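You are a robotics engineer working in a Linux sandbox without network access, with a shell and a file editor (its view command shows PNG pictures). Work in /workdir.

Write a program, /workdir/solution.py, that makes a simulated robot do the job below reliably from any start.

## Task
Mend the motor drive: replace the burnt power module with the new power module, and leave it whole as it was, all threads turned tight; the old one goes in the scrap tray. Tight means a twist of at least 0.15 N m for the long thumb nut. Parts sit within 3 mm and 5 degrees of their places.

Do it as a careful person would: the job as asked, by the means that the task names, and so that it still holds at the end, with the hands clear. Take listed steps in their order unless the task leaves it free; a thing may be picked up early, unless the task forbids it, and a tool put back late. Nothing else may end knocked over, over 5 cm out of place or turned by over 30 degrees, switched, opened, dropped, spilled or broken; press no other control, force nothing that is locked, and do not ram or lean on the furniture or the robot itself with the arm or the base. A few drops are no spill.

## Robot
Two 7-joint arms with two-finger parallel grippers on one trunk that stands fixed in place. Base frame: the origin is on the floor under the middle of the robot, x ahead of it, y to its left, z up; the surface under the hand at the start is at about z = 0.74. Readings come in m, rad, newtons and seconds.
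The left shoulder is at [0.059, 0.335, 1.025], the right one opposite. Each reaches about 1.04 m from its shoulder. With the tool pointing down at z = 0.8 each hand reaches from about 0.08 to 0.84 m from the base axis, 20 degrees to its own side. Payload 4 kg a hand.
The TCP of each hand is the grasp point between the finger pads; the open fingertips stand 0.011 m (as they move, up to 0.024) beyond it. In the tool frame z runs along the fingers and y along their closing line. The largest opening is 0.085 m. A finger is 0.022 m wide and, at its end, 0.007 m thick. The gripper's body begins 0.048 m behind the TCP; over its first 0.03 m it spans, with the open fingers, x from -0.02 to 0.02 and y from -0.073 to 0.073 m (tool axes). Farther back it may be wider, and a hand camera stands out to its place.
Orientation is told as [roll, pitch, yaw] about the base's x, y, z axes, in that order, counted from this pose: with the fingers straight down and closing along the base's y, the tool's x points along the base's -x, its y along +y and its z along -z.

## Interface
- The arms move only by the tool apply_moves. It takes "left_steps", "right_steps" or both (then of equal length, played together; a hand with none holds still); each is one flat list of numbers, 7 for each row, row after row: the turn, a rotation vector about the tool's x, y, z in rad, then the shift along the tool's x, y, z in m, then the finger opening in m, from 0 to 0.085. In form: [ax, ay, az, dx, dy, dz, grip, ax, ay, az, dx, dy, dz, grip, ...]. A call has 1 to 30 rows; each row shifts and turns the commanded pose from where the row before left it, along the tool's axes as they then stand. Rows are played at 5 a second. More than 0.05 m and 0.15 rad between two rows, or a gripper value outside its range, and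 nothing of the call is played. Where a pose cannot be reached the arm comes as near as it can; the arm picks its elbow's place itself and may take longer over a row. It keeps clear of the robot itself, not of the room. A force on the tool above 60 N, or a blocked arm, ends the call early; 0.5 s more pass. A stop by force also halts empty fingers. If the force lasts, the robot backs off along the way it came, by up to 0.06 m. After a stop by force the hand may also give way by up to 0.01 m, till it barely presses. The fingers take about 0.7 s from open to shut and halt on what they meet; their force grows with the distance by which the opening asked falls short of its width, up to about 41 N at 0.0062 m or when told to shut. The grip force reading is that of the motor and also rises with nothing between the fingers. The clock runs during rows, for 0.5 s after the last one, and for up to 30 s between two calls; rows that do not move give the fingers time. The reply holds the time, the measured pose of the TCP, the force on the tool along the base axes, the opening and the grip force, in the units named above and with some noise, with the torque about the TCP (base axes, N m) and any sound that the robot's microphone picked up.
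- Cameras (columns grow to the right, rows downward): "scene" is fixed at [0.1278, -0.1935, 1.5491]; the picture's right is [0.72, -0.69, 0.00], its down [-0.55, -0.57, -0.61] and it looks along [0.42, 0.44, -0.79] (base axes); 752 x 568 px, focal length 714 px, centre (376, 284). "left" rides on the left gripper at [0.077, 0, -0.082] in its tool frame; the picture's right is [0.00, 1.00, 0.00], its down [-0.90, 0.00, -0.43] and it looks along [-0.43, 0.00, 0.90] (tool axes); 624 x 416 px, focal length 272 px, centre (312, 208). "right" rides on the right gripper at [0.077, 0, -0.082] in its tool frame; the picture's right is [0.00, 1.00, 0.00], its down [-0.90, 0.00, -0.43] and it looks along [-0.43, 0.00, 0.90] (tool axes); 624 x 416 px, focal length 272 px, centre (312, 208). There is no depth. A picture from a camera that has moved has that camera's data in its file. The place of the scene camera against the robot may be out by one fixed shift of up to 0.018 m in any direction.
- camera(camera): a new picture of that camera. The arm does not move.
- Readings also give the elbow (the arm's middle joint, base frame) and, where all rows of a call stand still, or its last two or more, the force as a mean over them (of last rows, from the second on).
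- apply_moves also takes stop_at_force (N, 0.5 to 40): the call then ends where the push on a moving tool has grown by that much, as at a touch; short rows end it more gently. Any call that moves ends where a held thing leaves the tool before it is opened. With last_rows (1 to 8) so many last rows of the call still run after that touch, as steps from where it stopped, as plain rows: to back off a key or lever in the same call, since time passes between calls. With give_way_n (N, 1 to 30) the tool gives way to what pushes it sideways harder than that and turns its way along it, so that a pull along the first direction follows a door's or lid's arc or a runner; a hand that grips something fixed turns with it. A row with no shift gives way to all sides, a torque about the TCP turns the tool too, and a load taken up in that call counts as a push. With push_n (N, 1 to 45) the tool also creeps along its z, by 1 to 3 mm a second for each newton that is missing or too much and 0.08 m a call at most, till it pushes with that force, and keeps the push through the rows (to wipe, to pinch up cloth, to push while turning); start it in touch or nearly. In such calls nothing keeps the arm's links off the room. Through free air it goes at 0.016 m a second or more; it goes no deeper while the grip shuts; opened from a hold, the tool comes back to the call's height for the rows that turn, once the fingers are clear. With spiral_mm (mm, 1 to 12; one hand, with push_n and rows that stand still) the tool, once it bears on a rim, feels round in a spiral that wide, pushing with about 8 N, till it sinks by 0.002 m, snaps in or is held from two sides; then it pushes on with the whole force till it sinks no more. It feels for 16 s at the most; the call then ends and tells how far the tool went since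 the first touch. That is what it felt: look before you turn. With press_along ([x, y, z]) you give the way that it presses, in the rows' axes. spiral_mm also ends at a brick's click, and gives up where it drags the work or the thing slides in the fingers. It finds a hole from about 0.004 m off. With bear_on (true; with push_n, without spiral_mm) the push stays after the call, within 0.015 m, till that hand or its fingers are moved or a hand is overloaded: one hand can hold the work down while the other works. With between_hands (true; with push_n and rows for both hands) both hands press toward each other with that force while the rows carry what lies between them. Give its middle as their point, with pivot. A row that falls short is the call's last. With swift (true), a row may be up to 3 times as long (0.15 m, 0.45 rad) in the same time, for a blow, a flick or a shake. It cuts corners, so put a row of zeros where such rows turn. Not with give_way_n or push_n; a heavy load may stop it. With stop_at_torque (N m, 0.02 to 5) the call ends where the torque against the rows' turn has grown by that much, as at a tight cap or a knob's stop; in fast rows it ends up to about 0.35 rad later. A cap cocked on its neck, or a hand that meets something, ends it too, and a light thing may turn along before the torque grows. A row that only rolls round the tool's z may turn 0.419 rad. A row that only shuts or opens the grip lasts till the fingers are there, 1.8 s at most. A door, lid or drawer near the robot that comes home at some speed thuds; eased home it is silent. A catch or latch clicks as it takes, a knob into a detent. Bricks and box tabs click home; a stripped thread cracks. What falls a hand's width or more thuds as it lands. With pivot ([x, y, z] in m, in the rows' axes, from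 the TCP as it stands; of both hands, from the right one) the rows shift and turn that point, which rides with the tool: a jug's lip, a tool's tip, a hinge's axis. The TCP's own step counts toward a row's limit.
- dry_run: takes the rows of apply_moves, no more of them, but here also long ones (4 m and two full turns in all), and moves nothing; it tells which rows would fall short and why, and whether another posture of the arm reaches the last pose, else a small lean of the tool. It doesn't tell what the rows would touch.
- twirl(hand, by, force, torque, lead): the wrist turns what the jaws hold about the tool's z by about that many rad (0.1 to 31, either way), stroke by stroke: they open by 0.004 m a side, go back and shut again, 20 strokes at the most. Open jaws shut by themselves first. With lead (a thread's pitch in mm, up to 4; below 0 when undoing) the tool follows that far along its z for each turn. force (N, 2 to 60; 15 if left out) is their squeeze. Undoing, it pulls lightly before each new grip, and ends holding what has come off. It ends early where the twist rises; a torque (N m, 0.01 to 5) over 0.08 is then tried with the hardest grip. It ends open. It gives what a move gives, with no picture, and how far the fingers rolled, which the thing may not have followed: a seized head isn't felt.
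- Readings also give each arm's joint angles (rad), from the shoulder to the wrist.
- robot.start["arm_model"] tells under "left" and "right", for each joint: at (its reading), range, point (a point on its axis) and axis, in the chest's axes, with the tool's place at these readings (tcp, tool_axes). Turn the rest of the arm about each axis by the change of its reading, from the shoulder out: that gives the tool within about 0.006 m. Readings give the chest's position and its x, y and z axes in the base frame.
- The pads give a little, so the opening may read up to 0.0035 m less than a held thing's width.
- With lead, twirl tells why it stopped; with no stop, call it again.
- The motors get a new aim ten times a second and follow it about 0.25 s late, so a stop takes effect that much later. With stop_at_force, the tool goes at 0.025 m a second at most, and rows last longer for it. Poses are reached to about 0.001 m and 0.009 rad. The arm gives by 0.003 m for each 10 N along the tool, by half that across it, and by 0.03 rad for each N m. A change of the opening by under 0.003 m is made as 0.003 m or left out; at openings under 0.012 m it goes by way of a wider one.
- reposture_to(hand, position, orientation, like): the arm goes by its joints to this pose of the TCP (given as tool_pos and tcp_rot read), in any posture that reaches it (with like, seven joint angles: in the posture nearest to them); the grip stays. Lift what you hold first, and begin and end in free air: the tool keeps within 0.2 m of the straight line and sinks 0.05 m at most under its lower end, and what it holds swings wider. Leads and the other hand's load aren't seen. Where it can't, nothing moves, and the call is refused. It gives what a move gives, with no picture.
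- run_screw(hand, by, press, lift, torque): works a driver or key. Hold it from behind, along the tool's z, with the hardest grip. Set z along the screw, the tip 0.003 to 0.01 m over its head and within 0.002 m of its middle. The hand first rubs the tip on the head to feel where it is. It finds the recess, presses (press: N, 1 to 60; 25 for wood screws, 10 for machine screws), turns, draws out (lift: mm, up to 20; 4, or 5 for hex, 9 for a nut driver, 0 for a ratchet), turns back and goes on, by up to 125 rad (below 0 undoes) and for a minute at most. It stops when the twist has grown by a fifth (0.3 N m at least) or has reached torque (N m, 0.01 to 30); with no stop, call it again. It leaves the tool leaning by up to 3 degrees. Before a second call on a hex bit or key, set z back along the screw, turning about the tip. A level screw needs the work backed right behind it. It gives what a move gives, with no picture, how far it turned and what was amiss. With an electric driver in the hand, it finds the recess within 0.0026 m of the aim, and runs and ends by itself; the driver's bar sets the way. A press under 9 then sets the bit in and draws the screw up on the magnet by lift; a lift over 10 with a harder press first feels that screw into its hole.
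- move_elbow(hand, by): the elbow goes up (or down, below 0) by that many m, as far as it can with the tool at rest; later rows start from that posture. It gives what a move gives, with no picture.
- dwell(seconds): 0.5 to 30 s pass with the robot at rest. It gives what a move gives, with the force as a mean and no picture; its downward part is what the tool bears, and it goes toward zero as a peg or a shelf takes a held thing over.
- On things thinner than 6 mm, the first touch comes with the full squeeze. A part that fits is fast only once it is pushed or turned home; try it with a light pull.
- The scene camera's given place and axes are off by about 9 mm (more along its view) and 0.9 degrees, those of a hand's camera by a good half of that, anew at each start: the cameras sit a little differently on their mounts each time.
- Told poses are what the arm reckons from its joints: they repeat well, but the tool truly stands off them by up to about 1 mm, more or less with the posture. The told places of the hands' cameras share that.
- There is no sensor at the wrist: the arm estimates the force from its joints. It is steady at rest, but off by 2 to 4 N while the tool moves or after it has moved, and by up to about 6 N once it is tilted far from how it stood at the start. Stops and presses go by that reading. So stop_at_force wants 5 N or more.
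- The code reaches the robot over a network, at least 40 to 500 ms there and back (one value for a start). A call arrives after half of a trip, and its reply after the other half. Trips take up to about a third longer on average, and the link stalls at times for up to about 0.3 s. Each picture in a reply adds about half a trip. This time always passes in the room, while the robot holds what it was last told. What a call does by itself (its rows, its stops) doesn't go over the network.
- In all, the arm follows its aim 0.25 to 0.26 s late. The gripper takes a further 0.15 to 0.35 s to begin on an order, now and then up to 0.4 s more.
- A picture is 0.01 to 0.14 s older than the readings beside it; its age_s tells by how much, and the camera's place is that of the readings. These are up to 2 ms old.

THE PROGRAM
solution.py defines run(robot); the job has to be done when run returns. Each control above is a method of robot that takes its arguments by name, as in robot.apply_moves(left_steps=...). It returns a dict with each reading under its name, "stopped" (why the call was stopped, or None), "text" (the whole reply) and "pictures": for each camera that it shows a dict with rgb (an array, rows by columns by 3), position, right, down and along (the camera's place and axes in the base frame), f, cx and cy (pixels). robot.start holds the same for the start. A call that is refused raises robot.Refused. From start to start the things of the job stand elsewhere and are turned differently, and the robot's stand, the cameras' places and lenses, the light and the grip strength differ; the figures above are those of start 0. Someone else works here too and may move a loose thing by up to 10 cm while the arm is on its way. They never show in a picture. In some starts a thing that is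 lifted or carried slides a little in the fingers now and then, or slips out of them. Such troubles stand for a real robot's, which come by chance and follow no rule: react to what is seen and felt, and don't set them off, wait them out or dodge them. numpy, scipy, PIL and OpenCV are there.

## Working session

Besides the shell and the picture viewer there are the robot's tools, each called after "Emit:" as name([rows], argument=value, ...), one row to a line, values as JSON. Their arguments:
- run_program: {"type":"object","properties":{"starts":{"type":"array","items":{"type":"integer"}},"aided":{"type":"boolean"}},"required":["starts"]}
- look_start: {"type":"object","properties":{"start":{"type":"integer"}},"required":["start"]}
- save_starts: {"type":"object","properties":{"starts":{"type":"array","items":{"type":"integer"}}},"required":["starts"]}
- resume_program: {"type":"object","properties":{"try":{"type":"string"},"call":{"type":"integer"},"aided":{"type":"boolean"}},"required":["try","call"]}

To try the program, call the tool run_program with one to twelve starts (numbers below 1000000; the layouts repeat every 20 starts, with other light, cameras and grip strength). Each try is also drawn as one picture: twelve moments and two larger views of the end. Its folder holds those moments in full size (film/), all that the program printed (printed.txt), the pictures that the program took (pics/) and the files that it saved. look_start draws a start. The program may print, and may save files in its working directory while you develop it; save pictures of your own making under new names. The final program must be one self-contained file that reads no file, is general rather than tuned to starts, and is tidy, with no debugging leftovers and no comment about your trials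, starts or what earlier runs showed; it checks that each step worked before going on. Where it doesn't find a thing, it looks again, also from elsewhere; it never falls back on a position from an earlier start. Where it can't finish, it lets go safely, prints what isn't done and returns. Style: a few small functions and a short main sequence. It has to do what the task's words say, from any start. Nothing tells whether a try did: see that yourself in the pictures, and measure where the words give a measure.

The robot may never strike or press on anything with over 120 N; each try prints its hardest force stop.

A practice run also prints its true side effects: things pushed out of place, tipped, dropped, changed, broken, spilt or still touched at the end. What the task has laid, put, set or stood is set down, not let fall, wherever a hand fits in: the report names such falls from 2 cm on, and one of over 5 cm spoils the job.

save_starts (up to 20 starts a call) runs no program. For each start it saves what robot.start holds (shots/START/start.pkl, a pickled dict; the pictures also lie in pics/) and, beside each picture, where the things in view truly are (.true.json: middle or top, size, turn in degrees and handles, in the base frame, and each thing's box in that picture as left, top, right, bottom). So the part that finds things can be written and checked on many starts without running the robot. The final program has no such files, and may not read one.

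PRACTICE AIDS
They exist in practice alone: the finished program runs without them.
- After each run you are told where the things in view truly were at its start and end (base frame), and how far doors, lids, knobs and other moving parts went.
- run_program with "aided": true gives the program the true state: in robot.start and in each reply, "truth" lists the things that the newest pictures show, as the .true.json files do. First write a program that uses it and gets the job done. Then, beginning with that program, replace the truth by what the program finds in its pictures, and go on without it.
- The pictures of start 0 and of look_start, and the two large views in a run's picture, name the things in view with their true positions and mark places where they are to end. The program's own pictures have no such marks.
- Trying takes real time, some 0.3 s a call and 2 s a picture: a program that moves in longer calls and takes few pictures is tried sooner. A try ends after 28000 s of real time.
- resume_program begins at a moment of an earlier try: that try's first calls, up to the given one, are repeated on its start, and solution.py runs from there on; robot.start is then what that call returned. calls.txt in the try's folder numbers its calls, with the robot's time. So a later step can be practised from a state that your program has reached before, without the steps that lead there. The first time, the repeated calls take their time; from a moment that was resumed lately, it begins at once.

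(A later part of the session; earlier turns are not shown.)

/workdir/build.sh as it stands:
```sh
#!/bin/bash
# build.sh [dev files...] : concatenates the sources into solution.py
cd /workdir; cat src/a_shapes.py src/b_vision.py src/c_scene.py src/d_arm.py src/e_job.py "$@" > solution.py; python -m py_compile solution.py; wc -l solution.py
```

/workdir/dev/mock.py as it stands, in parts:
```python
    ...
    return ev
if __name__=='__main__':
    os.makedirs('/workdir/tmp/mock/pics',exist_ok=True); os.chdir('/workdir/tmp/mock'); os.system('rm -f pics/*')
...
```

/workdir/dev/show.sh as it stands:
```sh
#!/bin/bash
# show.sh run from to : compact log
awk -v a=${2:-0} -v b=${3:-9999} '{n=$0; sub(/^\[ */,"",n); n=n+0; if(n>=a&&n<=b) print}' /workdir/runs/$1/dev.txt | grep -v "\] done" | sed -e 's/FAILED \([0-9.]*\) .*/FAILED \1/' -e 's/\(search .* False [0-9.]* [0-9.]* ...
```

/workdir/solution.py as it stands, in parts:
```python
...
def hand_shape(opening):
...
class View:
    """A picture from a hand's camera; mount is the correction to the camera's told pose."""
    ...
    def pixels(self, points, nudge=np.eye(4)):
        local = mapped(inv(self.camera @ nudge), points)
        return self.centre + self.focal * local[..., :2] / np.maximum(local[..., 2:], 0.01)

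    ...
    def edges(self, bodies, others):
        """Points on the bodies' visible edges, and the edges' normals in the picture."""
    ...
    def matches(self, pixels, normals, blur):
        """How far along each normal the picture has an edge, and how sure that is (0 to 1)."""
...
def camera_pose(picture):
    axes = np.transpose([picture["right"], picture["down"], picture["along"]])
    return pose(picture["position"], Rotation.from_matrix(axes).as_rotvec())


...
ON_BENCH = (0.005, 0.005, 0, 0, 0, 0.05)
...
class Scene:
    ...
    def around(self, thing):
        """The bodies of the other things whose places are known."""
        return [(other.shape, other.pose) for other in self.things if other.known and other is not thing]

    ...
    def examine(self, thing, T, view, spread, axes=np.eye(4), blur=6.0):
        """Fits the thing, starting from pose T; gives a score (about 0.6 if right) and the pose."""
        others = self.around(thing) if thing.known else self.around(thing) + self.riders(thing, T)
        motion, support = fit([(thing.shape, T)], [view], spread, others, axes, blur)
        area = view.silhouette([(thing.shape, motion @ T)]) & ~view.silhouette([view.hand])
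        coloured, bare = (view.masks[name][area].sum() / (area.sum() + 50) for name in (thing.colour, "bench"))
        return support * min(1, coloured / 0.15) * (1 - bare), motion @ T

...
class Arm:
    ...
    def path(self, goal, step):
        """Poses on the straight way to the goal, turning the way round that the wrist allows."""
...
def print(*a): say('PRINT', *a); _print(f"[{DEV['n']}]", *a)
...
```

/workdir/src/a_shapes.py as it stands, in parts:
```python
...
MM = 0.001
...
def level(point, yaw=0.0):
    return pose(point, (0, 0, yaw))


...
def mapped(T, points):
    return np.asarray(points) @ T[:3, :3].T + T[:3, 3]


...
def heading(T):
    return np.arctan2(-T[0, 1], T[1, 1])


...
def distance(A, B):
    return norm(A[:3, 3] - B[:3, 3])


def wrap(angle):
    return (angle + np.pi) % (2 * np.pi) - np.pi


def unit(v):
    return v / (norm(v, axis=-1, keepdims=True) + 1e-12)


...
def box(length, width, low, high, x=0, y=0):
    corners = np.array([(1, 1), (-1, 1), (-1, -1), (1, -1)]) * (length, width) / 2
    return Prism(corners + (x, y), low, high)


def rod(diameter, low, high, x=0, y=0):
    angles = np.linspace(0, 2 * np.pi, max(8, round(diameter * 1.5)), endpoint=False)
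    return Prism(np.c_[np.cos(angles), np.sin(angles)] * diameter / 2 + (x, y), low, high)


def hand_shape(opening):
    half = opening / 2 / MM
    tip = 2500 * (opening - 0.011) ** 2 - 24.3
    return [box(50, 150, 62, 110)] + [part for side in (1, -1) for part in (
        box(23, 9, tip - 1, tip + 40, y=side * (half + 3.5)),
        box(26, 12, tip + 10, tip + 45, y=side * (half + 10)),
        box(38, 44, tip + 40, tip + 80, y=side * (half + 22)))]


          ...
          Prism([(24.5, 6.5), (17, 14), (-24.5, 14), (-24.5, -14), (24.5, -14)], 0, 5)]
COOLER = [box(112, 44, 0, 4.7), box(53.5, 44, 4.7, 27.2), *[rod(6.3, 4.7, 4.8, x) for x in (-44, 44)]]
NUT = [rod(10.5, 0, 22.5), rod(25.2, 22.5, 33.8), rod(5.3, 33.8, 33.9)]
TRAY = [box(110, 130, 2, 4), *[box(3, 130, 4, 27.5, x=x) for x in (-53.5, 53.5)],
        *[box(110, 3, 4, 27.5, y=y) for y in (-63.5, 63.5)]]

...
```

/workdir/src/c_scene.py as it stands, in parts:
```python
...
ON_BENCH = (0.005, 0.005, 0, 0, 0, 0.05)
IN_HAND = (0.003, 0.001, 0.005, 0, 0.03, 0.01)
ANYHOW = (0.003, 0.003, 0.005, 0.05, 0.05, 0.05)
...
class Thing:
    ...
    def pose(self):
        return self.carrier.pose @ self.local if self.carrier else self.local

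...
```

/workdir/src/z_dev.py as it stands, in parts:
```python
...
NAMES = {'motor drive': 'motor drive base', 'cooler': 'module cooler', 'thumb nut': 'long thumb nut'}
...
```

```bash
cd /workdir && dev/show.sh 012_start2 100 145 210 | grep -v "f drv 0.6" | sed -e 's/(left hand): the force on the tool changed by.*//' -e 's/(right hand): the force on the tool changed by.*//'; echo; dev/show.sh 012_start4 0 30 | grep -v "f drv"; dev/show.sh 012_start4 85 152 210 | grep -v "f drv 0.6" | sed -e 's/(left hand): the force on the tool changed by.*//' -e 's/(right hand): the force on the tool changed by.*//'
```

```text
[100 545.0] f cooler 0.51 err [ 0.7 -0.2 -0.2] yaw -0.1 tilt 0.1/0
[100 545.0] STEP install ['burnt pm', 'scrap tray', '']
[108 553.9] f drv 0.58 err [ 0.3 -0.1 -0. ] yaw -0.1 tilt 0.0/0
[112 558.6] f burnt pm 0.56 err [ 0.6 -0.2 0.2] yaw 0.1 tilt 0.2/0 held [ 0.1 -0.5 -26.1] lean -0.1
[114 564.4] f burnt pm 0.59 err [-0.2 0.1 0.6] yaw 0.1 tilt 0.4/0 held [ -0.1 -0.5 -25.9] lean 0.0
[114 564.4] f scrap tray 0.46 err [-0.5 -1.3 0. ] yaw -179.3 tilt 0.0/0
[116 566.3] f burnt pm 0.56 err [0.1 0.4 1.3] yaw -0.1 tilt 0.3/0 held [ 0.1 -0.5 -25.9] lean -0.4
[116 566.3] f scrap tray FAILED 0.30
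[116 566.3] PRINT Trying again: the scrap tray is not where it was.
[117 566.3] f burnt pm 0.57 err [0.3 0.5 1. ] yaw -0.1 tilt 0.3/0 held [ 0.1 -0.5 -25.9] lean -0.4
[119 569.6] f burnt pm 0.56 err [0.7 0.4 0.4] yaw 0.0 tilt 0.3/0 held [ -0.1 -0.5 -25.9] lean 0.1
[121 571.1] f burnt pm 0.54 err [-0. 0.4 1. ] yaw 0.1 tilt 0.3/0 held [ -0.2 -0.5 -25.9] lean 0.1
[122 573.2] am left [0.315, 0.1699, 0.7705] [0.007, 0.004, -1.766] F [0.0, 0.2, 0.6] w 0.0367 q [ 0.8 0.6 0.4 2.3 -0.6 0.3 -1.3] stopped in row 6 
[123 573.2] f burnt pm 0.54 err [ 0.4 -0. 0.7] yaw 0.1 tilt 0.2/0 held [ -0.2 -0.5 -25.7] lean -0.0
[125 574.6] f burnt pm 0.57 err [ 0.1 -0. 0.9] yaw 0.1 tilt 0.3/0 held [ -0.1 -0.5 -25.9] lean 0.1
[127 575.9] f burnt pm 0.54 err [ 0.1 -0.2 0.9] yaw 0.1 tilt 0.3/0 held [ -0.2 -0.5 -25.9] lean 0.1
[128 578.1] am left [0.3153, 0.1698, 0.7704] [0.007, 0.0, -1.77] F [0.8, -1.2, 1.7] w 0.0367 q [ 0.8 0.6 0.3 2.3 -0.6 0.3 -1.3] stopped in row 6 
[129 578.1] f burnt pm 0.53 err [ 0.3 -0.1 0.4] yaw -0.1 tilt 0.1/0 held [ -0.2 -0.5 -25.7] lean -0.0
[131 579.5] f burnt pm 0.57 err [-0.1 -0.2 0.7] yaw -0.2 tilt 0.1/0 held [ -0.1 -0.5 -25.9] lean 0.1
[133 580.8] f burnt pm 0.55 err [0. 0.4 0.7] yaw -0.1 tilt 0.2/0 held [ -0.1 -0.5 -25.9] lean 0.0
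[134 582.9] am left [0.3153, 0.1706, 0.7703] [0.007, 0.0, -1.77] F [-0.8, -0.5, 1.3] w 0.0367 q [ 0.8 0.6 0.3 2.3 -0.6 0.3 -1.3] stopped in row 6 
[135 582.9] f burnt pm 0.54 err [0.2 0.6 0.5] yaw -0.1 tilt 0.2/0 held [ -0.2 -0.5 -25.7] lean -0.1
[137 584.2] f burnt pm 0.56 err [-0. 0.4 0.1] yaw -0.2 tilt 0.1/0 held [ -0.1 -0.5 -25.9] lean 0.1
[139 585.5] f burnt pm 0.54 err [0.7 0.2 0.4] yaw -0.1 tilt 0.1/0 held [ -0.2 -0.5 -25.9] lean 0.0
[140 587.5] am left [0.315, 0.1695, 0.7704] [0.007, 0.0, -1.77] F [0.0, 0.4, 1.0] w 0.0367 q [ 0.8 0.6 0.3 2.3 -0.6 0.3 -1.3] stopped in row 6 
[141 587.5] f burnt pm 0.42 err [ 0.1 -0.4 3.4] yaw 0.4 tilt 5.7/0 held [ 1.4 -0.2 -23. ] lean -5.6
[142 588.9] PRINT Trying again: the burnt pm does not go into its place.
[143 588.9] f burnt pm 0.56 err [-0.1 -0.3 0.8] yaw -0.2 tilt 0.2/0 held [ -0.1 -0.5 -25.9] lean 0.1
[145 590.2] f burnt pm 0.56 err [ 0.7 -0.1 0.8] yaw 0.3 tilt 0.3/1 held [ -0.1 -0.5 -26. ] lean 0.0

[ 0 0.0] search drv True 0.56 2.3s err [ 5.1 -1.2 -0. ] yaw -0.6 tilt 0.0/0
[ 0 0.0] search scrap tray False 0.00 0.1s
[ 0 0.0] search new pm True 0.54 0.6s err [ 4.5 -0.1 0.5] yaw -0.2 tilt 0.0/0
[ 1 11.3] reposture_to right [0.4202, -0.4796, 0.9992] [0.0, -0.002, 2.758] F [-0.3, -0.4, -0.8] w 0.0851 q [-0.5 0.3 -0.2 1.7 0. 1.2 -0. ] 
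[ 1 11.3] search scrap tray True 0.39 1.7s err [-2.7 -0.1 0. ] yaw 0.3 tilt 0.0/0
[ 2 21.5] reposture_to left [0.4201, 0.4799, 1.0001] [-0.002, -0.004, -2.763] F [1.0, -0.1, 1.9] w 0.0851 q [-0.5 0.2 -0.1 1.7 0. 1.2 -0. ] 
[ 2 21.5] STEP <lambda> ['right']
[ 12 43.7] mount [ 0.1 -1.7 -6.9] [ 0.3 0. -0. ]
[ 12 43.7] STEP <lambda> ['left']
[ 13 47.1] reposture_to right [0.4195, -0.4803, 0.9998] [0.0, -0.004, 2.761] F [1.2, 0.2, 0.7] w 0.0851 q [-0.5 0.2 -0.1 1.7 0. 1.2 -0. ] 
[ 23 71.4] mount [ 2.2 -1.5 -6.6] [-0.7 -0.9 0.4]
[ 23 71.4] STEP set_aside ['thumb nut']
[ 90 574.9] f cooler 0.39 err [-0.8 0.2 0.5] yaw -0.1 tilt 0.5/0 held [ 0. -0. -26.6] lean 0.2
[ 92 578.4] f cooler 0.42 err [-0.9 0.3 -0.3] yaw -0.2 tilt 0.3/1 held [ -0.1 -0. -26.8] lean -0.2
[ 94 580.3] f cooler 0.40 err [-1.2 0.9 0.4] yaw -0.1 tilt 1.1/0 held [ 0.1 0. -26.4] lean -1.2
[ 96 582.1] f cooler 0.38 err [-1.1 0.5 0.5] yaw -0.1 tilt 1.3/1 held [ 0.1 -0. -26.2] lean -2.1
[ 98 583.9] f cooler FAILED 0.34
[ 99 588.0] am left [0.5599, 0.0797, 0.7688] [0.014, 0.035, -2.304] F [1.8, 0.4, 1.2] w 0.044 q [ 0.6 0.9 0.3 1.5 -0.2 0.8 -1.1] stopped in row 13 
[100 588.0] f cooler 0.37 err [-0.5 0.8 0.5] yaw -0.3 tilt 2.0/2 held [ -0.1 -0. -26.4] lean -0.1
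[102 590.1] f cooler 0.38 err [-1. 0.5 0.6] yaw -0.3 tilt 0.5/2 held [ 0.2 -0.1 -26. ] lean -2.6
[104 591.9] f cooler FAILED 0.33
[105 595.8] am left [0.5594, 0.0788, 0.7692] [0.012, 0.042, -2.304] F [0.0, -0.8, 1.2] w 0.044 q [ 0.6 0.9 0.3 1.5 -0.2 0.8 -1.1] stopped in row 12 
[106 595.8] f cooler 0.37 err [-1.3 -0. 0.8] yaw -0.3 tilt 2.3/2 held [ -0.2 -0. -26.5] lean -0.2
[108 597.8] f cooler 0.37 err [-0.7 0.4 0.8] yaw -0.3 tilt 0.6/3 held [ 0.2 -0. -26. ] lean -3.2
[110 599.5] f cooler FAILED 0.32
[111 603.5] am left [0.5598, 0.0791, 0.7695] [0.007, 0.052, -2.299] F [0.5, 2.0, 0.9] w 0.044 q [ 0.6 0.9 0.3 1.5 -0.2 0.8 -1.2] stopped in row 13 
[112 603.5] f cooler 0.38 err [-0.6 0.6 0.2] yaw 0.1 tilt 2.8/3 held [ -0.1 -0. -26.5] lean -0.2
[114 605.5] f cooler 0.37 err [-1.4 0.5 0.8] yaw -0.1 tilt 0.3/3 held [ 0.2 -0.2 -26. ] lean -3.2
[116 607.3] f cooler FAILED 0.30
[117 611.2] am left [0.5596, 0.0789, 0.7697] [0.011, 0.056, -2.297] F [0.1, 0.5, 2.5] w 0.044 q [ 0.6 0.9 0.3 1.5 -0.2 0.8 -1.2] stopped in row 12 
[118 611.2] f cooler 0.38 err [-0.9 0.4 0.5] yaw 0.1 tilt 3.2/3 held [ -0.1 -0.1 -26.5] lean -0.1
[119 613.2] PRINT Trying again: the cooler does not go into its place.
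[120 613.2] f cooler 0.36 err [-0.4 0.7 0.6] yaw -0.1 tilt 0.5/3 held [ 0.2 -0.2 -26. ] lean -3.9
[122 615.0] f cooler 0.37 err [-0.5 0.6 1.3] yaw -0.2 tilt 0.6/4 held [ 0.2 -0.2 -26. ] lean -3.3
[124 616.8] f cooler FAILED 0.31
[125 620.9] am left [0.5586, 0.0796, 0.769] [0.007, 0.051, -2.29] F [0.4, 1.1, -0.5] w 0.044 q [ 0.6 0.9 0.3 1.5 -0.2 0.8 -1.2] stopped in row 13 
[126 620.9] f cooler 0.37 err [-0.5 -0.2 0.1] yaw -0.6 tilt 2.6/2 held [ 0. -0.1 -26.4] lean -0.4
[128 622.8] f cooler 0.36 err [-0.8 0.5 0.6] yaw -0.7 tilt 0.3/3 held [ 0.2 -0.2 -25.7] lean -3.6
[130 624.6] f cooler FAILED 0.33
[131 628.6] am left [0.56, 0.0791, 0.769] [0.009, 0.058, -2.29] F [0.8, 1.0, 1.5] w 0.044 q [ 0.7 0.9 0.3 1.5 -0.2 0.8 -1.2] stopped in row 13 
[132 628.6] f cooler 0.36 err [-1.4 0.6 -0.4] yaw -0.6 tilt 2.6/3 held [ 0.1 -0.1 -26.5] lean -0.7
[134 630.6] f cooler 0.38 err [-1. 0.6 0.8] yaw -1.0 tilt 0.3/3 held [ 0.3 -0.3 -25.6] lean -4.1
[136 632.4] f cooler FAILED 0.34
[137 636.1] am left [0.5596, 0.0793, 0.7717] [0.009, 0.068, -2.292] F [1.9, 0.0, -0.9] w 0.044 q [ 0.7 0.9 0.3 1.5 -0.2 0.8 -1.2] stopped in row 11 
[138 636.1] f cooler 0.39 err [-0.6 0.9 0.1] yaw -0.7 tilt 1.1/2 held [ 0.4 -0.1 -30.5] lean -2.8
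[141 639.3] f cooler 0.47 err [-1. 1.1 0.1] yaw -0.6 tilt 0.4/0
[145 643.5] f cooler 0.43 err [-1.2 1. -0. ] yaw -0.7 tilt 1.1/0
[147 645.5] f cooler 0.40 err [-1.4 0.8 -0. ] yaw -0.6 tilt 1.1/0
[149 648.5] f cooler FAILED 0.34
[149 648.5] PRINT Trying again: the cooler is not where it was.
[152 653.8] search cooler True 0.47 0.8s err [-0.9 0.7 0. ] yaw 179.3 tilt 0.0/0
```

```bash
cd /workdir && ls runs/012_start4/pics | head -30 | tr '\n' ' '; cat > dev/replay.py <<'E'
"""Replays logged refit/search calls on the real pictures."""
import sys,pickle,json,glob,os; sys.path[:0]=['/workdir']
import solution as S
from solution import *
S.say=lambda *a:None
import builtins; print=builtins.print
def entries(run): return pickle.load(open(f'/workdir/runs/{run}/log.pkl','rb'))
def picture(run,n,side=None):
    fs=sorted(glob.glob(f'/workdir/runs/{run}/pics/{n or 0:03d}_*.png')); fs=[f for f in fs if 'scene' not in f and (side is None or side in f)]
    return fs
class Hand: pass
def load(run,e):
    best=None
    for f in picture(run,e['n']):
        j=json.load(open(f[:-4]+'.json')); j['rgb']=cv2.imread(f)[...,::-1]
        d=norm(np.array(j['position'])-e['hand'][:3,3])
        if best is None or d<best[0]: best=(d,j)
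    view=View(best[1],(hand_shape(e['width']),e['hand']),e['mount'].copy())
    sc=Scene(); h=Hand(); h.pose=e['hand']; by={t.name:t for t in sc.things[:2]}
    for t,(name,local,lost,car) in zip(sc.things,e['state']): t.local,t.lost,t.carrier=local,lost,(by.get(car,h) if car else None)
    return sc,sc.things[e['i']],view
def draw(view,bodies,others=(),K=3,crop=True,gain=1):
    im=cv2.resize(np.uint8(np.clip(view.rgb*gain,0,255)),None,fx=K,fy=K,interpolation=cv2.INTER_CUBIC)
    P,N=view.edges(bodies,others); px=view.pixels(P); off,w=view.matches(px,N,0.7)
    for p,s in zip(px,w): cv2.circle(im,tuple(np.int32((p+.5)*K)),1,(int(255*(1-s)),int(255*s),255*int(s<.2)),-1)
    if crop and len(px):
        lo=np.maximum(np.int32((px.min(0)-15)*K),0); hi=np.int32((px.max(0)+15)*K); im=im[lo[1]:hi[1],lo[0]:hi[0]]
    return im[...,::-1]
def sheet(ims,out,cols=2,size=(640,480)):
    tiles=[]
    for im in ims:
        s=min(size[0]/im.shape[1],size[1]/im.shape[0]); r=cv2.resize(im,None,fx=s,fy=s,interpolation=cv2.INTER_AREA); t=np.zeros((size[1],size[0],3),np.uint8); t[:r.shape[0],:r.shape[1]]=r[:size[1],:size[0]]; tiles.append(t)
    while len(tiles)%cols: tiles.append(tiles[0]*0)
    cv2.imwrite(out,np.vstack([np.hstack(tiles[i:i+cols]) for i in range(0,len(tiles),cols)]))
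if __name__=='__main__':
    ims=[]
    for spec in sys.argv[1:]:
        run,n,i=spec.split(':'); e=[e for e in entries(run) if e['n']==int(n) and e['i']==int(i)][0]; sc,t,v=load(run,e)
        s,T=sc.examine(t,t.pose,v,*(e['args'] or (ON_BENCH,))); print(spec,t.name,round(s,2)); ims.append(draw(v,[(t.shape,T)],sc.around(t),gain=float(os.environ.get('GAIN',1))))
    sheet(ims,'/workdir/tmp/r.png')
E
cat runs/012_start4/pics/098_*.json; python dev/replay.py 012_start4:98:4 012_start0:97:4 012_start0:118:1 012_start2:114:1
```

```text
000_left.json 000_left.png 000_right.json 000_right.png 000_scene.json 000_scene.png 006_right.json 006_right.png 009_right.json 009_right.png 011_right.json 011_right.png 014_right.json 014_right.png 017_right.json 017_right.png 021_left.json 021_left.png 023_left.json 023_left.png 026_left.json 026_left.png 029_left.json 029_left.png 032_left.json 032_left.png 036_left.json 036_left.png 038_left.json 038_left.png cat: 'runs/012_start4/pics/098_*.json': No such file or directory
Traceback (most recent call last):
  File "/workdir/dev/replay.py", line 38, in <module>
    run,n,i=spec.split(':'); e=[e for e in entries(run) if e['n']==int(n) and e['i']==int(i)][0]; sc,t,v=load(run,e)
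                                                                                                         ~~~~^^^^^^^
  File "/workdir/dev/replay.py", line 18, in load
    view=View(best[1],(hand_shape(e['width']),e['hand']),e['mount'].copy())
              ~~~~^^^
TypeError: 'NoneType' object is not subscriptable
```

```bash
cd /workdir && head -20 runs/012_start4/calls.txt | cut -c1-150; tail -3 runs/012_start4/calls.txt | cut -c1-150; ls runs/012_start4/pics | tail -3; ls runs/012_start4/pics/*.png | wc -l; grep -c camera runs/012_start4/calls.txt;  du -sh runs/012_start4
```

```text
1 11.3 s reposture_to
2 21.5 s reposture_to
3 25.0 s apply_moves
4 25.2 s camera
5 29.9 s apply_moves
6 30.2 s camera
7 32.1 s apply_moves
8 32.4 s camera
9 36.7 s apply_moves
10 37.0 s camera
11 43.7 s apply_moves
12 44.0 s camera
13 47.1 s reposture_to
14 52.7 s apply_moves
15 53.0 s camera
16 57.6 s apply_moves
17 57.9 s camera
18 59.8 s apply_moves
19 60.1 s camera
20 64.3 s apply_moves
551 1203.7 s apply_moves
552 1205.1 s apply_moves
553 1211.8 s reposture_to
580_left.png
583_left.json
583_left.png
239
236
98M	runs/012_start4
```

```bash
cd /workdir && python - <<'E'
s=open('dev/replay.py').read()
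a=s.index('def picture('); b=s.index('class Hand')
s=s[:a]+'''def picture(run,n,side=None):
    fs=sorted(glob.glob(f'/workdir/runs/{run}/pics/*.png'),key=lambda f:int(os.path.basename(f).split('_')[0])); fs=[f for f in fs if 'scene' not in f]
    if not n: return fs[:2]
    cams=[int(l.split()[0]) for l in open(f'/workdir/runs/{run}/calls.txt') if l.split()[-1]=='camera']
    return [fs[2+cams.index(n)]]
'''+s[b:]
open('dev/replay.py','w').write(s)
E
python dev/replay.py 012_start4:98:4 012_start0:97:4 012_start0:118:1 012_start2:114:1
```

```text
012_start4:98:4 cooler 0.34
012_start0:97:4 cooler 0.47
012_start0:118:1 scrap tray 0.33
012_start2:114:1 scrap tray 0.47
```

View /workdir/tmp/r.png

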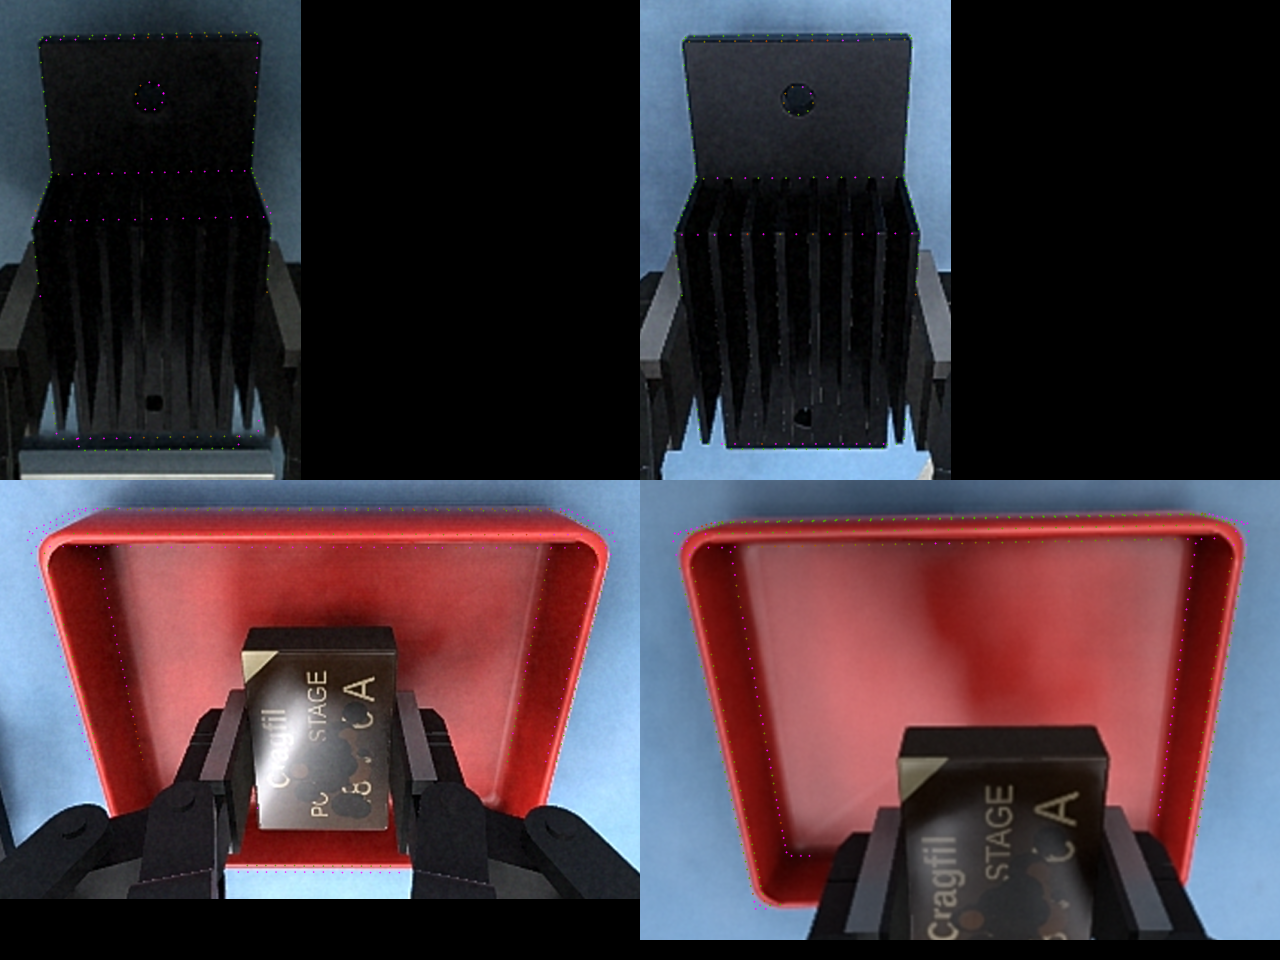

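```bash
cd /workdir && python - <<'E'
def sub(f,a,b,c=1):
    s=open(f).read(); assert s.count(a)>=1,(f,a); open(f,'w').write(s.replace(a,b))
sub('src/a_shapes.py','''def hand_shape(''','''def blank(prism):
    """The solid without its edges, for where these do not show in pictures."""
    prism.edges = prism.edges[:0]
    return prism


def hand_shape(''')
sub('src/a_shapes.py','''TRAY = [box(110, 130, 2, 4), *[box(3, 130, 4, 27.5, x=x) for x in (-53.5, 53.5)],
        *[box(110, 3, 4, 27.5, y=y) for y in (-63.5, 63.5)]]''','''TRAY = [blank(box(106, 126, 0, 4)), *[box(3, 116, 26, 26.1, x=x) for x in (-53.5, 53.5)],
        *[box(96, 3, 26, 26.1, y=y) for y in (-63.5, 63.5)]]''')
sub('src/a_shapes.py','''COOLER = [box(112, 44, 0, 4.7), box(53.5, 44, 4.7, 27.2), *[rod(6.3, 4.7, 4.8, x) for x in (-44, 44)]]''',
'''COOLER = [box(112, 44, 0, 4.7), blank(box(53.5, 43, 4.7, 27)), *[box(53.5, 0.1, 4.7, 27.2, y=y) for y in (-22, 22)],
          *[rod(6.3, 4.7, 4.8, x) for x in (-44, 44)]]''')
sub('src/c_scene.py',"IN_HAND = (0.003, 0.001, 0.005, 0, 0.03, 0.01)","IN_HAND = (0.003, 0.001, 0.005, 0, 0, 0.01)")
E
./build.sh src/z_dev.py
cat > dev/t9.py <<'E'
"""Scores of right and wrong fits over logged runs."""
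from replay import *
import collections
from multiprocessing import Pool
def errof(t,T,truth):
    mid=mapped(T,[0,0,{'motor drive':.024,'cooler':.014,'thumb nut':.017,'scrap tray':.014}.get(t.name,.0095)])
    ts=[x for x in truth if x['name']==NAMES.get(t.name,t.name)]
    if not ts: return None
    x=min(ts,key=lambda x:norm(mid-x['centre'])); dy=0 if t.shape is NUT else np.degrees(wrap(2*(heading(T)-np.radians(x['yaw'])))/2)
    return np.r_[(mid-x['centre'])*1e3,dy]
def job(a):
    run,e=a; sc,t,v=load(run,e); rng=np.random.default_rng(e['n']); held=isinstance(t.carrier,Hand); out=[]
    args=(IN_HAND,e['hand']) if held else (e['args'] or (ON_BENCH,))
    T0=t.pose
    if held: T0=e['hand']@level(t.local[:3,3],heading(t.local))
    e0=errof(t,T0,e['truth'])
    if e0 is None or norm(e0[:2])>8: return []
    for k in range(1 if held else 3):
        T=T0 if k==0 else pose(np.r_[unit(rng.normal(size=2))*rng.uniform(.008,.035),0])@T0@level((0,0,0),rng.normal(0,.4))
        s,T1=sc.examine(t,T,v,*args)
        if distance(T1,T)>2*MM: s,T1=sc.examine(t,T1,v,*args)
        er=errof(t,T1,e['truth']); out.append((t.name+(' held' if held else ''),k,s,er,run,e['n']))
    return out
if __name__=='__main__':
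    want=sys.argv[1].split(','); jobs=[(r,e) for r in sys.argv[2:] for e in entries(r) if e['kind']=='follow' and str(e['i']) in want]
    if len(jobs)>260: jobs=jobs[::len(jobs)//260+1]
    R=collections.defaultdict(list)
    for o in Pool(2).map(job,jobs):
        for r in o: R[r[0]].append(r[1:])
    np.set_printoptions(precision=2)
    for name,L in sorted(R.items()):
        good=[r for r in L if r[0]==0]; bad=[r for r in L if r[0] and (norm(r[2][:2])>3.5 or abs(r[2][3])>4)]; E=np.array([r[2] for r in good])
        print(f'{name:26s} n={len(good)} right q0/10/50',np.quantile([r[1] for r in good],[0,.1,.5]),'wrong',len(bad),np.quantile([r[1] for r in bad],[.5,.9,1]) if bad else '','mean',E.mean(0),'sd',E.std(0),'max',abs(E).max(0),min(good,key=lambda r:r[1])[3:])
E
cd dev && OMP_NUM_THREADS=1 python t9.py 1,4 012_start{0,2,3,4}; OMP_NUM_THREADS=1 python t9.py 0,2,3,5,6 012_start{0,2,3,4}
```

```text
883 solution.py
cooler                     n=22 right q0/10/50 [0.47 0.5  0.57] wrong 39 [0.09 0.17 0.42] mean [-0.75  0.53 -0.06 -0.42] sd [0.61 0.53 0.12 0.3 ] max [1.46 1.29 0.4  0.73] ('012_start4', 295)
cooler held                n=116 right q0/10/50 [0.43 0.46 0.5 ] wrong 0  mean [-0.87  0.18  0.13 -0.24] sd [0.5  0.51 0.42 0.27] max [1.8  1.54 1.06 0.7 ] ('012_start4', 138)
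scrap tray                 n=34 right q0/10/50 [0.28 0.35 0.38] wrong 56 [0.11 0.23 0.41] mean [-0.21 -0.62 -0.   -0.42] sd [1.34 1.17 0.   0.49] max [2.4  2.89 0.   1.58] ('012_start4', 397)
burnt power module         n=32 right q0/10/50 [0.52 0.54 0.6 ] wrong 59 [0.08 0.17 0.26] mean [-0.8  -0.15  0.78 -0.34] sd [0.46 0.89 0.58 0.35] max [1.61 1.57 2.79 0.8 ] ('012_start3', 302)
burnt power module held    n=114 right q0/10/50 [0.48 0.54 0.55] wrong 0  mean [-0.1  -0.11  0.59 -0.01] sd [0.61 0.65 0.39 0.47] max [1.54 1.77 1.5  0.95] ('012_start4', 540)
motor drive                n=74 right q0/10/50 [0.   0.58 0.62] wrong 133 [0.09 0.19 0.44] mean [-0.04 -0.2  -0.   -0.22] sd [0.58 0.65 0.   0.34] max [1.78 1.68 0.   0.87] ('012_start3', 10)
new power module           n=1 right q0/10/50 [0.54 0.54 0.54] wrong 2 [0.11 0.16 0.17] mean [ 0.06 -0.04  0.5  -0.31] sd [0. 0. 0. 0.] max [0.06 0.04 0.5  0.31] ('012_start0', 195)
new power module held      n=1 right q0/10/50 [0.59 0.59 0.59] wrong 0  mean [ 0.29  0.21  0.1  -0.25] sd [0. 0. 0. 0.] max [0.29 0.21 0.1  0.25] ('012_start0', 201)
thumb nut                  n=8 right q0/10/50 [0.56 0.57 0.6 ] wrong 12 [0.01 0.1  0.18] mean [-0.15 -0.03 -0.46  0.  ] sd [0.57 0.75 0.59 0.  ] max [1.27 1.2  1.63 0.  ] ('012_start0', 275)
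thumb nut held             n=18 right q0/10/50 [0.49 0.5  0.54] wrong 0  mean [ 0.04 -0.11 -0.54  0.  ] sd [0.62 0.88 0.33 0.  ] max [1.36 1.86 1.28 0.  ] ('012_start3', 45)
```

```bash
cd /workdir/dev && cat > t10.py <<'E'
from replay import *
import itertools
L=[(r,e) for r in ['012_start0','012_start2','012_start3','012_start4'] for e in entries(r) if e['kind']=='follow' and e['i']==1][::2]
D=[]
for r,e in L:
    sc,t,v=load(r,e); x=[x for x in e['truth'] if x['name']=='scrap tray'][0]; D.append((sc,t,v,level([*x['centre'][:2],.74],np.radians(x['yaw']))))
for out,z,w in itertools.product((-1,0,.7),(24.5,26,27.5),(0.1,3,4.5)):
    shape=[blank(box(106,126,0,4)),*[box(w,116,z,z+.1,x=s*(55+out-w/2)) for s in(-1,1)],*[box(96,w,z,z+.1,y=s*(65+out-w/2)) for s in(-1,1)]]
    ss=[]
    for sc,t,v,T in D: t.shape=shape; ss.append(sc.examine(t,T,v,ON_BENCH,blur=3)[0])
    print(out,z,w,np.quantile(ss,[0,.5]).round(2).tolist(),end=' | ')
E
OMP_NUM_THREADS=1 python t10.py; python replay.py 012_start4:397:1 012_start0:118:1 012_start2:114:1 012_start3:127:1
```

```text
-1 24.5 0.1 [0.46, 0.66] | -1 24.5 3 [0.24, 0.37] | -1 24.5 4.5 [0.23, 0.32] | -1 26 0.1 [0.48, 0.63] | -1 26 3 [0.28, 0.43] | -1 26 4.5 [0.25, 0.32] | -1 27.5 0.1 [0.48, 0.53] | -1 27.5 3 [0.32, 0.43] | -1 27.5 4.5 [0.24, 0.31] | 0 24.5 0.1 [0.46, 0.61] | 0 24.5 3 [0.3, 0.42] | 0 24.5 4.5 [0.25, 0.33] | 0 26 0.1 [0.48, 0.62] | 0 26 3 [0.3, 0.39] | 0 26 4.5 [0.23, 0.35] | 0 27.5 0.1 [0.43, 0.59] | 0 27.5 3 [0.38, 0.53] | 0 27.5 4.5 [0.25, 0.33] | 0.7 24.5 0.1 [0.54, 0.61] | 0.7 24.5 3 [0.33, 0.41] | 0.7 24.5 4.5 [0.18, 0.39] | 0.7 26 0.1 [0.52, 0.61] | 0.7 26 3 [0.38, 0.55] | 0.7 26 4.5 [0.2, 0.34] | 0.7 27.5 0.1 [0.38, 0.42] | 0.7 27.5 3 [0.34, 0.43] | 0.7 27.5 4.5 [0.3, 0.41] | 012_start4:397:1 scrap tray 0.28
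012_start0:118:1 scrap tray 0.4
012_start2:114:1 scrap tray 0.38
012_start3:127:1 scrap tray 0.35
```

View /workdir/tmp/r.png

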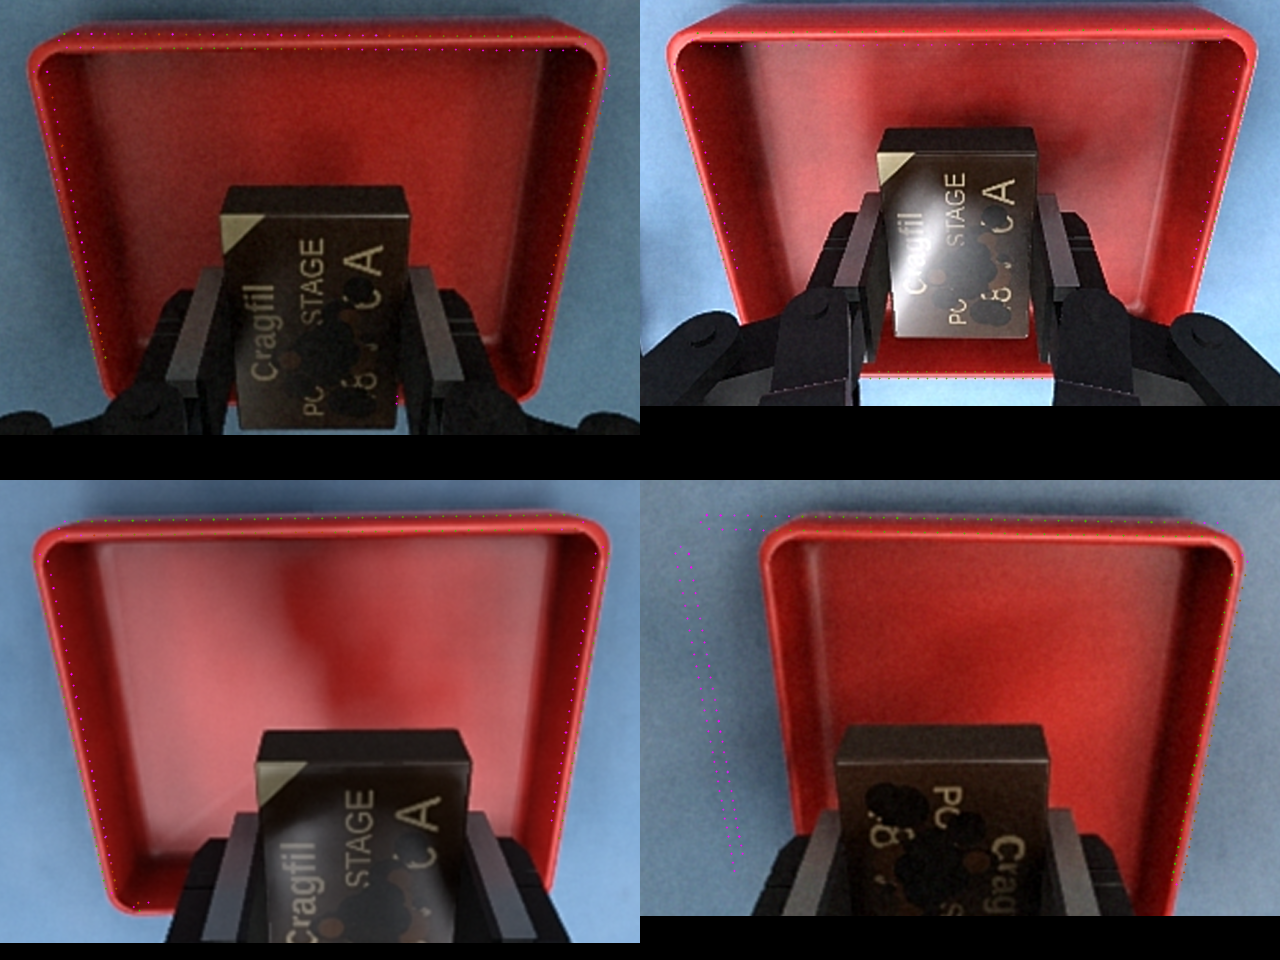

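```bash
cd /workdir && dev/show.sh 012_start3 0 32 200; grep -h "held" runs/012_start*/dev.txt | sed -e 's/.*follow \(.*\) 0\.[0-9]* err.*held \[\(.*\)\].*/\1 \2/' | awk '{print $1, int($NF)}' | sort | uniq -c | tr '\n' ';'; cd dev; python replay.py 012_start3:10:0 012_start3:263:3
```

```text
[ 0 0.0] search drv True 0.54 1.2s err [ 0.2 -0.5 0. ] yaw 0.8 tilt 0.0/0
[ 0 0.0] search scrap tray True 0.42 1.0s err [9.7 7.3 0. ] yaw -89.8 tilt 0.0/0
[ 0 0.0] search new pm False 0.34 0.6s
[ 1 11.3] reposture_to right [0.42, -0.4798, 0.9999] [-0.002, -0.003, 2.758] F [-0.9, 0.8, -0.9] w 0.085 q [-0.5 0.2 -0.1 1.7 0. 1.2 -0. ] 
[ 1 11.3] search new pm True 0.39 0.8s err [ 8.1 -15.2 0.5] yaw -179.6 tilt 0.0/0
[ 2 20.3] reposture_to left [0.4201, 0.4799, 0.9995] [0.0, 0.002, -2.761] F [-0.1, -0.4, 0.5] w 0.085 q [-0.5 0.2 -0.1 1.7 0. 1.2 -0. ] 
[ 2 20.3] STEP <lambda> ['right']
[ 10 37.7] f drv 0.62 err [ 1.1 -1. 0. ] yaw -0.0 tilt 0.0/0
[ 10 37.7] f drv 0.64 err [ 1.1 -0.8 0. ] yaw -0.0 tilt 0.0/0
[ 10 37.7] f drv 0.61 err [ 0.9 -1. 0. ] yaw -0.1 tilt 0.0/0
[ 10 37.7] f drv 0.63 err [ 1.2 -0.8 0. ] yaw -0.1 tilt 0.0/0
[ 12 44.8] mount [ 3.1 1.5 -0.8] [ 0.2 -0.7 0.6]
[ 12 44.8] STEP <lambda> ['left']
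[ 13 49.4] reposture_to right [0.4197, -0.4803, 0.9999] [-0.002, 0.003, 2.758] F [-1.2, -0.4, 0.2] w 0.085 q [-0.5 0.2 -0.2 1.7 0. 1.2 -0. ] 
[ 21 67.8] f drv 0.58 err [ 0.6 -1.1 0. ] yaw -0.0 tilt 0.0/0
[ 21 67.8] f drv 0.66 err [ 0.8 -1.5 0. ] yaw -0.1 tilt 0.0/0
[ 21 67.8] f drv 0.66 err [ 0.5 -1.4 0. ] yaw -0.0 tilt 0.0/0
[ 21 67.8] f drv 0.69 err [ 0.4 -1.4 0. ] yaw -0.1 tilt 0.0/0
[ 23 75.0] mount [ 4.9 -4.1 -0.7] [0.3 0.5 0.6]
[ 23 75.0] STEP set_aside ['thumb nut']
[ 26 79.6] f drv 0.63 err [ 0.4 -1.7 0. ] yaw -0.1 tilt 0.0/0
[ 28 81.8] f drv 0.63 err [ 0.3 -1.7 0. ] yaw -0.1 tilt 0.0/0
[ 30 85.1] f drv 0.61 err [ 0.3 -1.6 -0. ] yaw -0.1 tilt 0.0/0
[ 32 163.5] twirl left -16.0, 20.0, 0.6} [0.4572, 0.112, 0.8292] [-0.004, -0.009, -0.798] F [1.5, -0.1, 0.0] w 0.0371 q [ 0.9 0.7 0.7 1.8 -0.6 0.8 -2.3] fingers rolled: -16.005 / strokes: 6
      3 [ 4;      5 [ 5;      1 burnt -23;      7 burnt -24;    107 burnt -25;     97 burnt -26;      1 burnt -27;      7 burnt -29;      3 burnt -30;      5 burnt -32;      3 cooler -23;     13 cooler -24;     26 cooler -25;     42 cooler -26;      1 cooler -30;      3 new -25;      1 new -26;      2 thumb -43;     25 thumb -44;     14 thumb -45;      3 thumb -46;012_start3:10:0 motor drive 0.64
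012_start3:263:3 burnt power module 0.04
```

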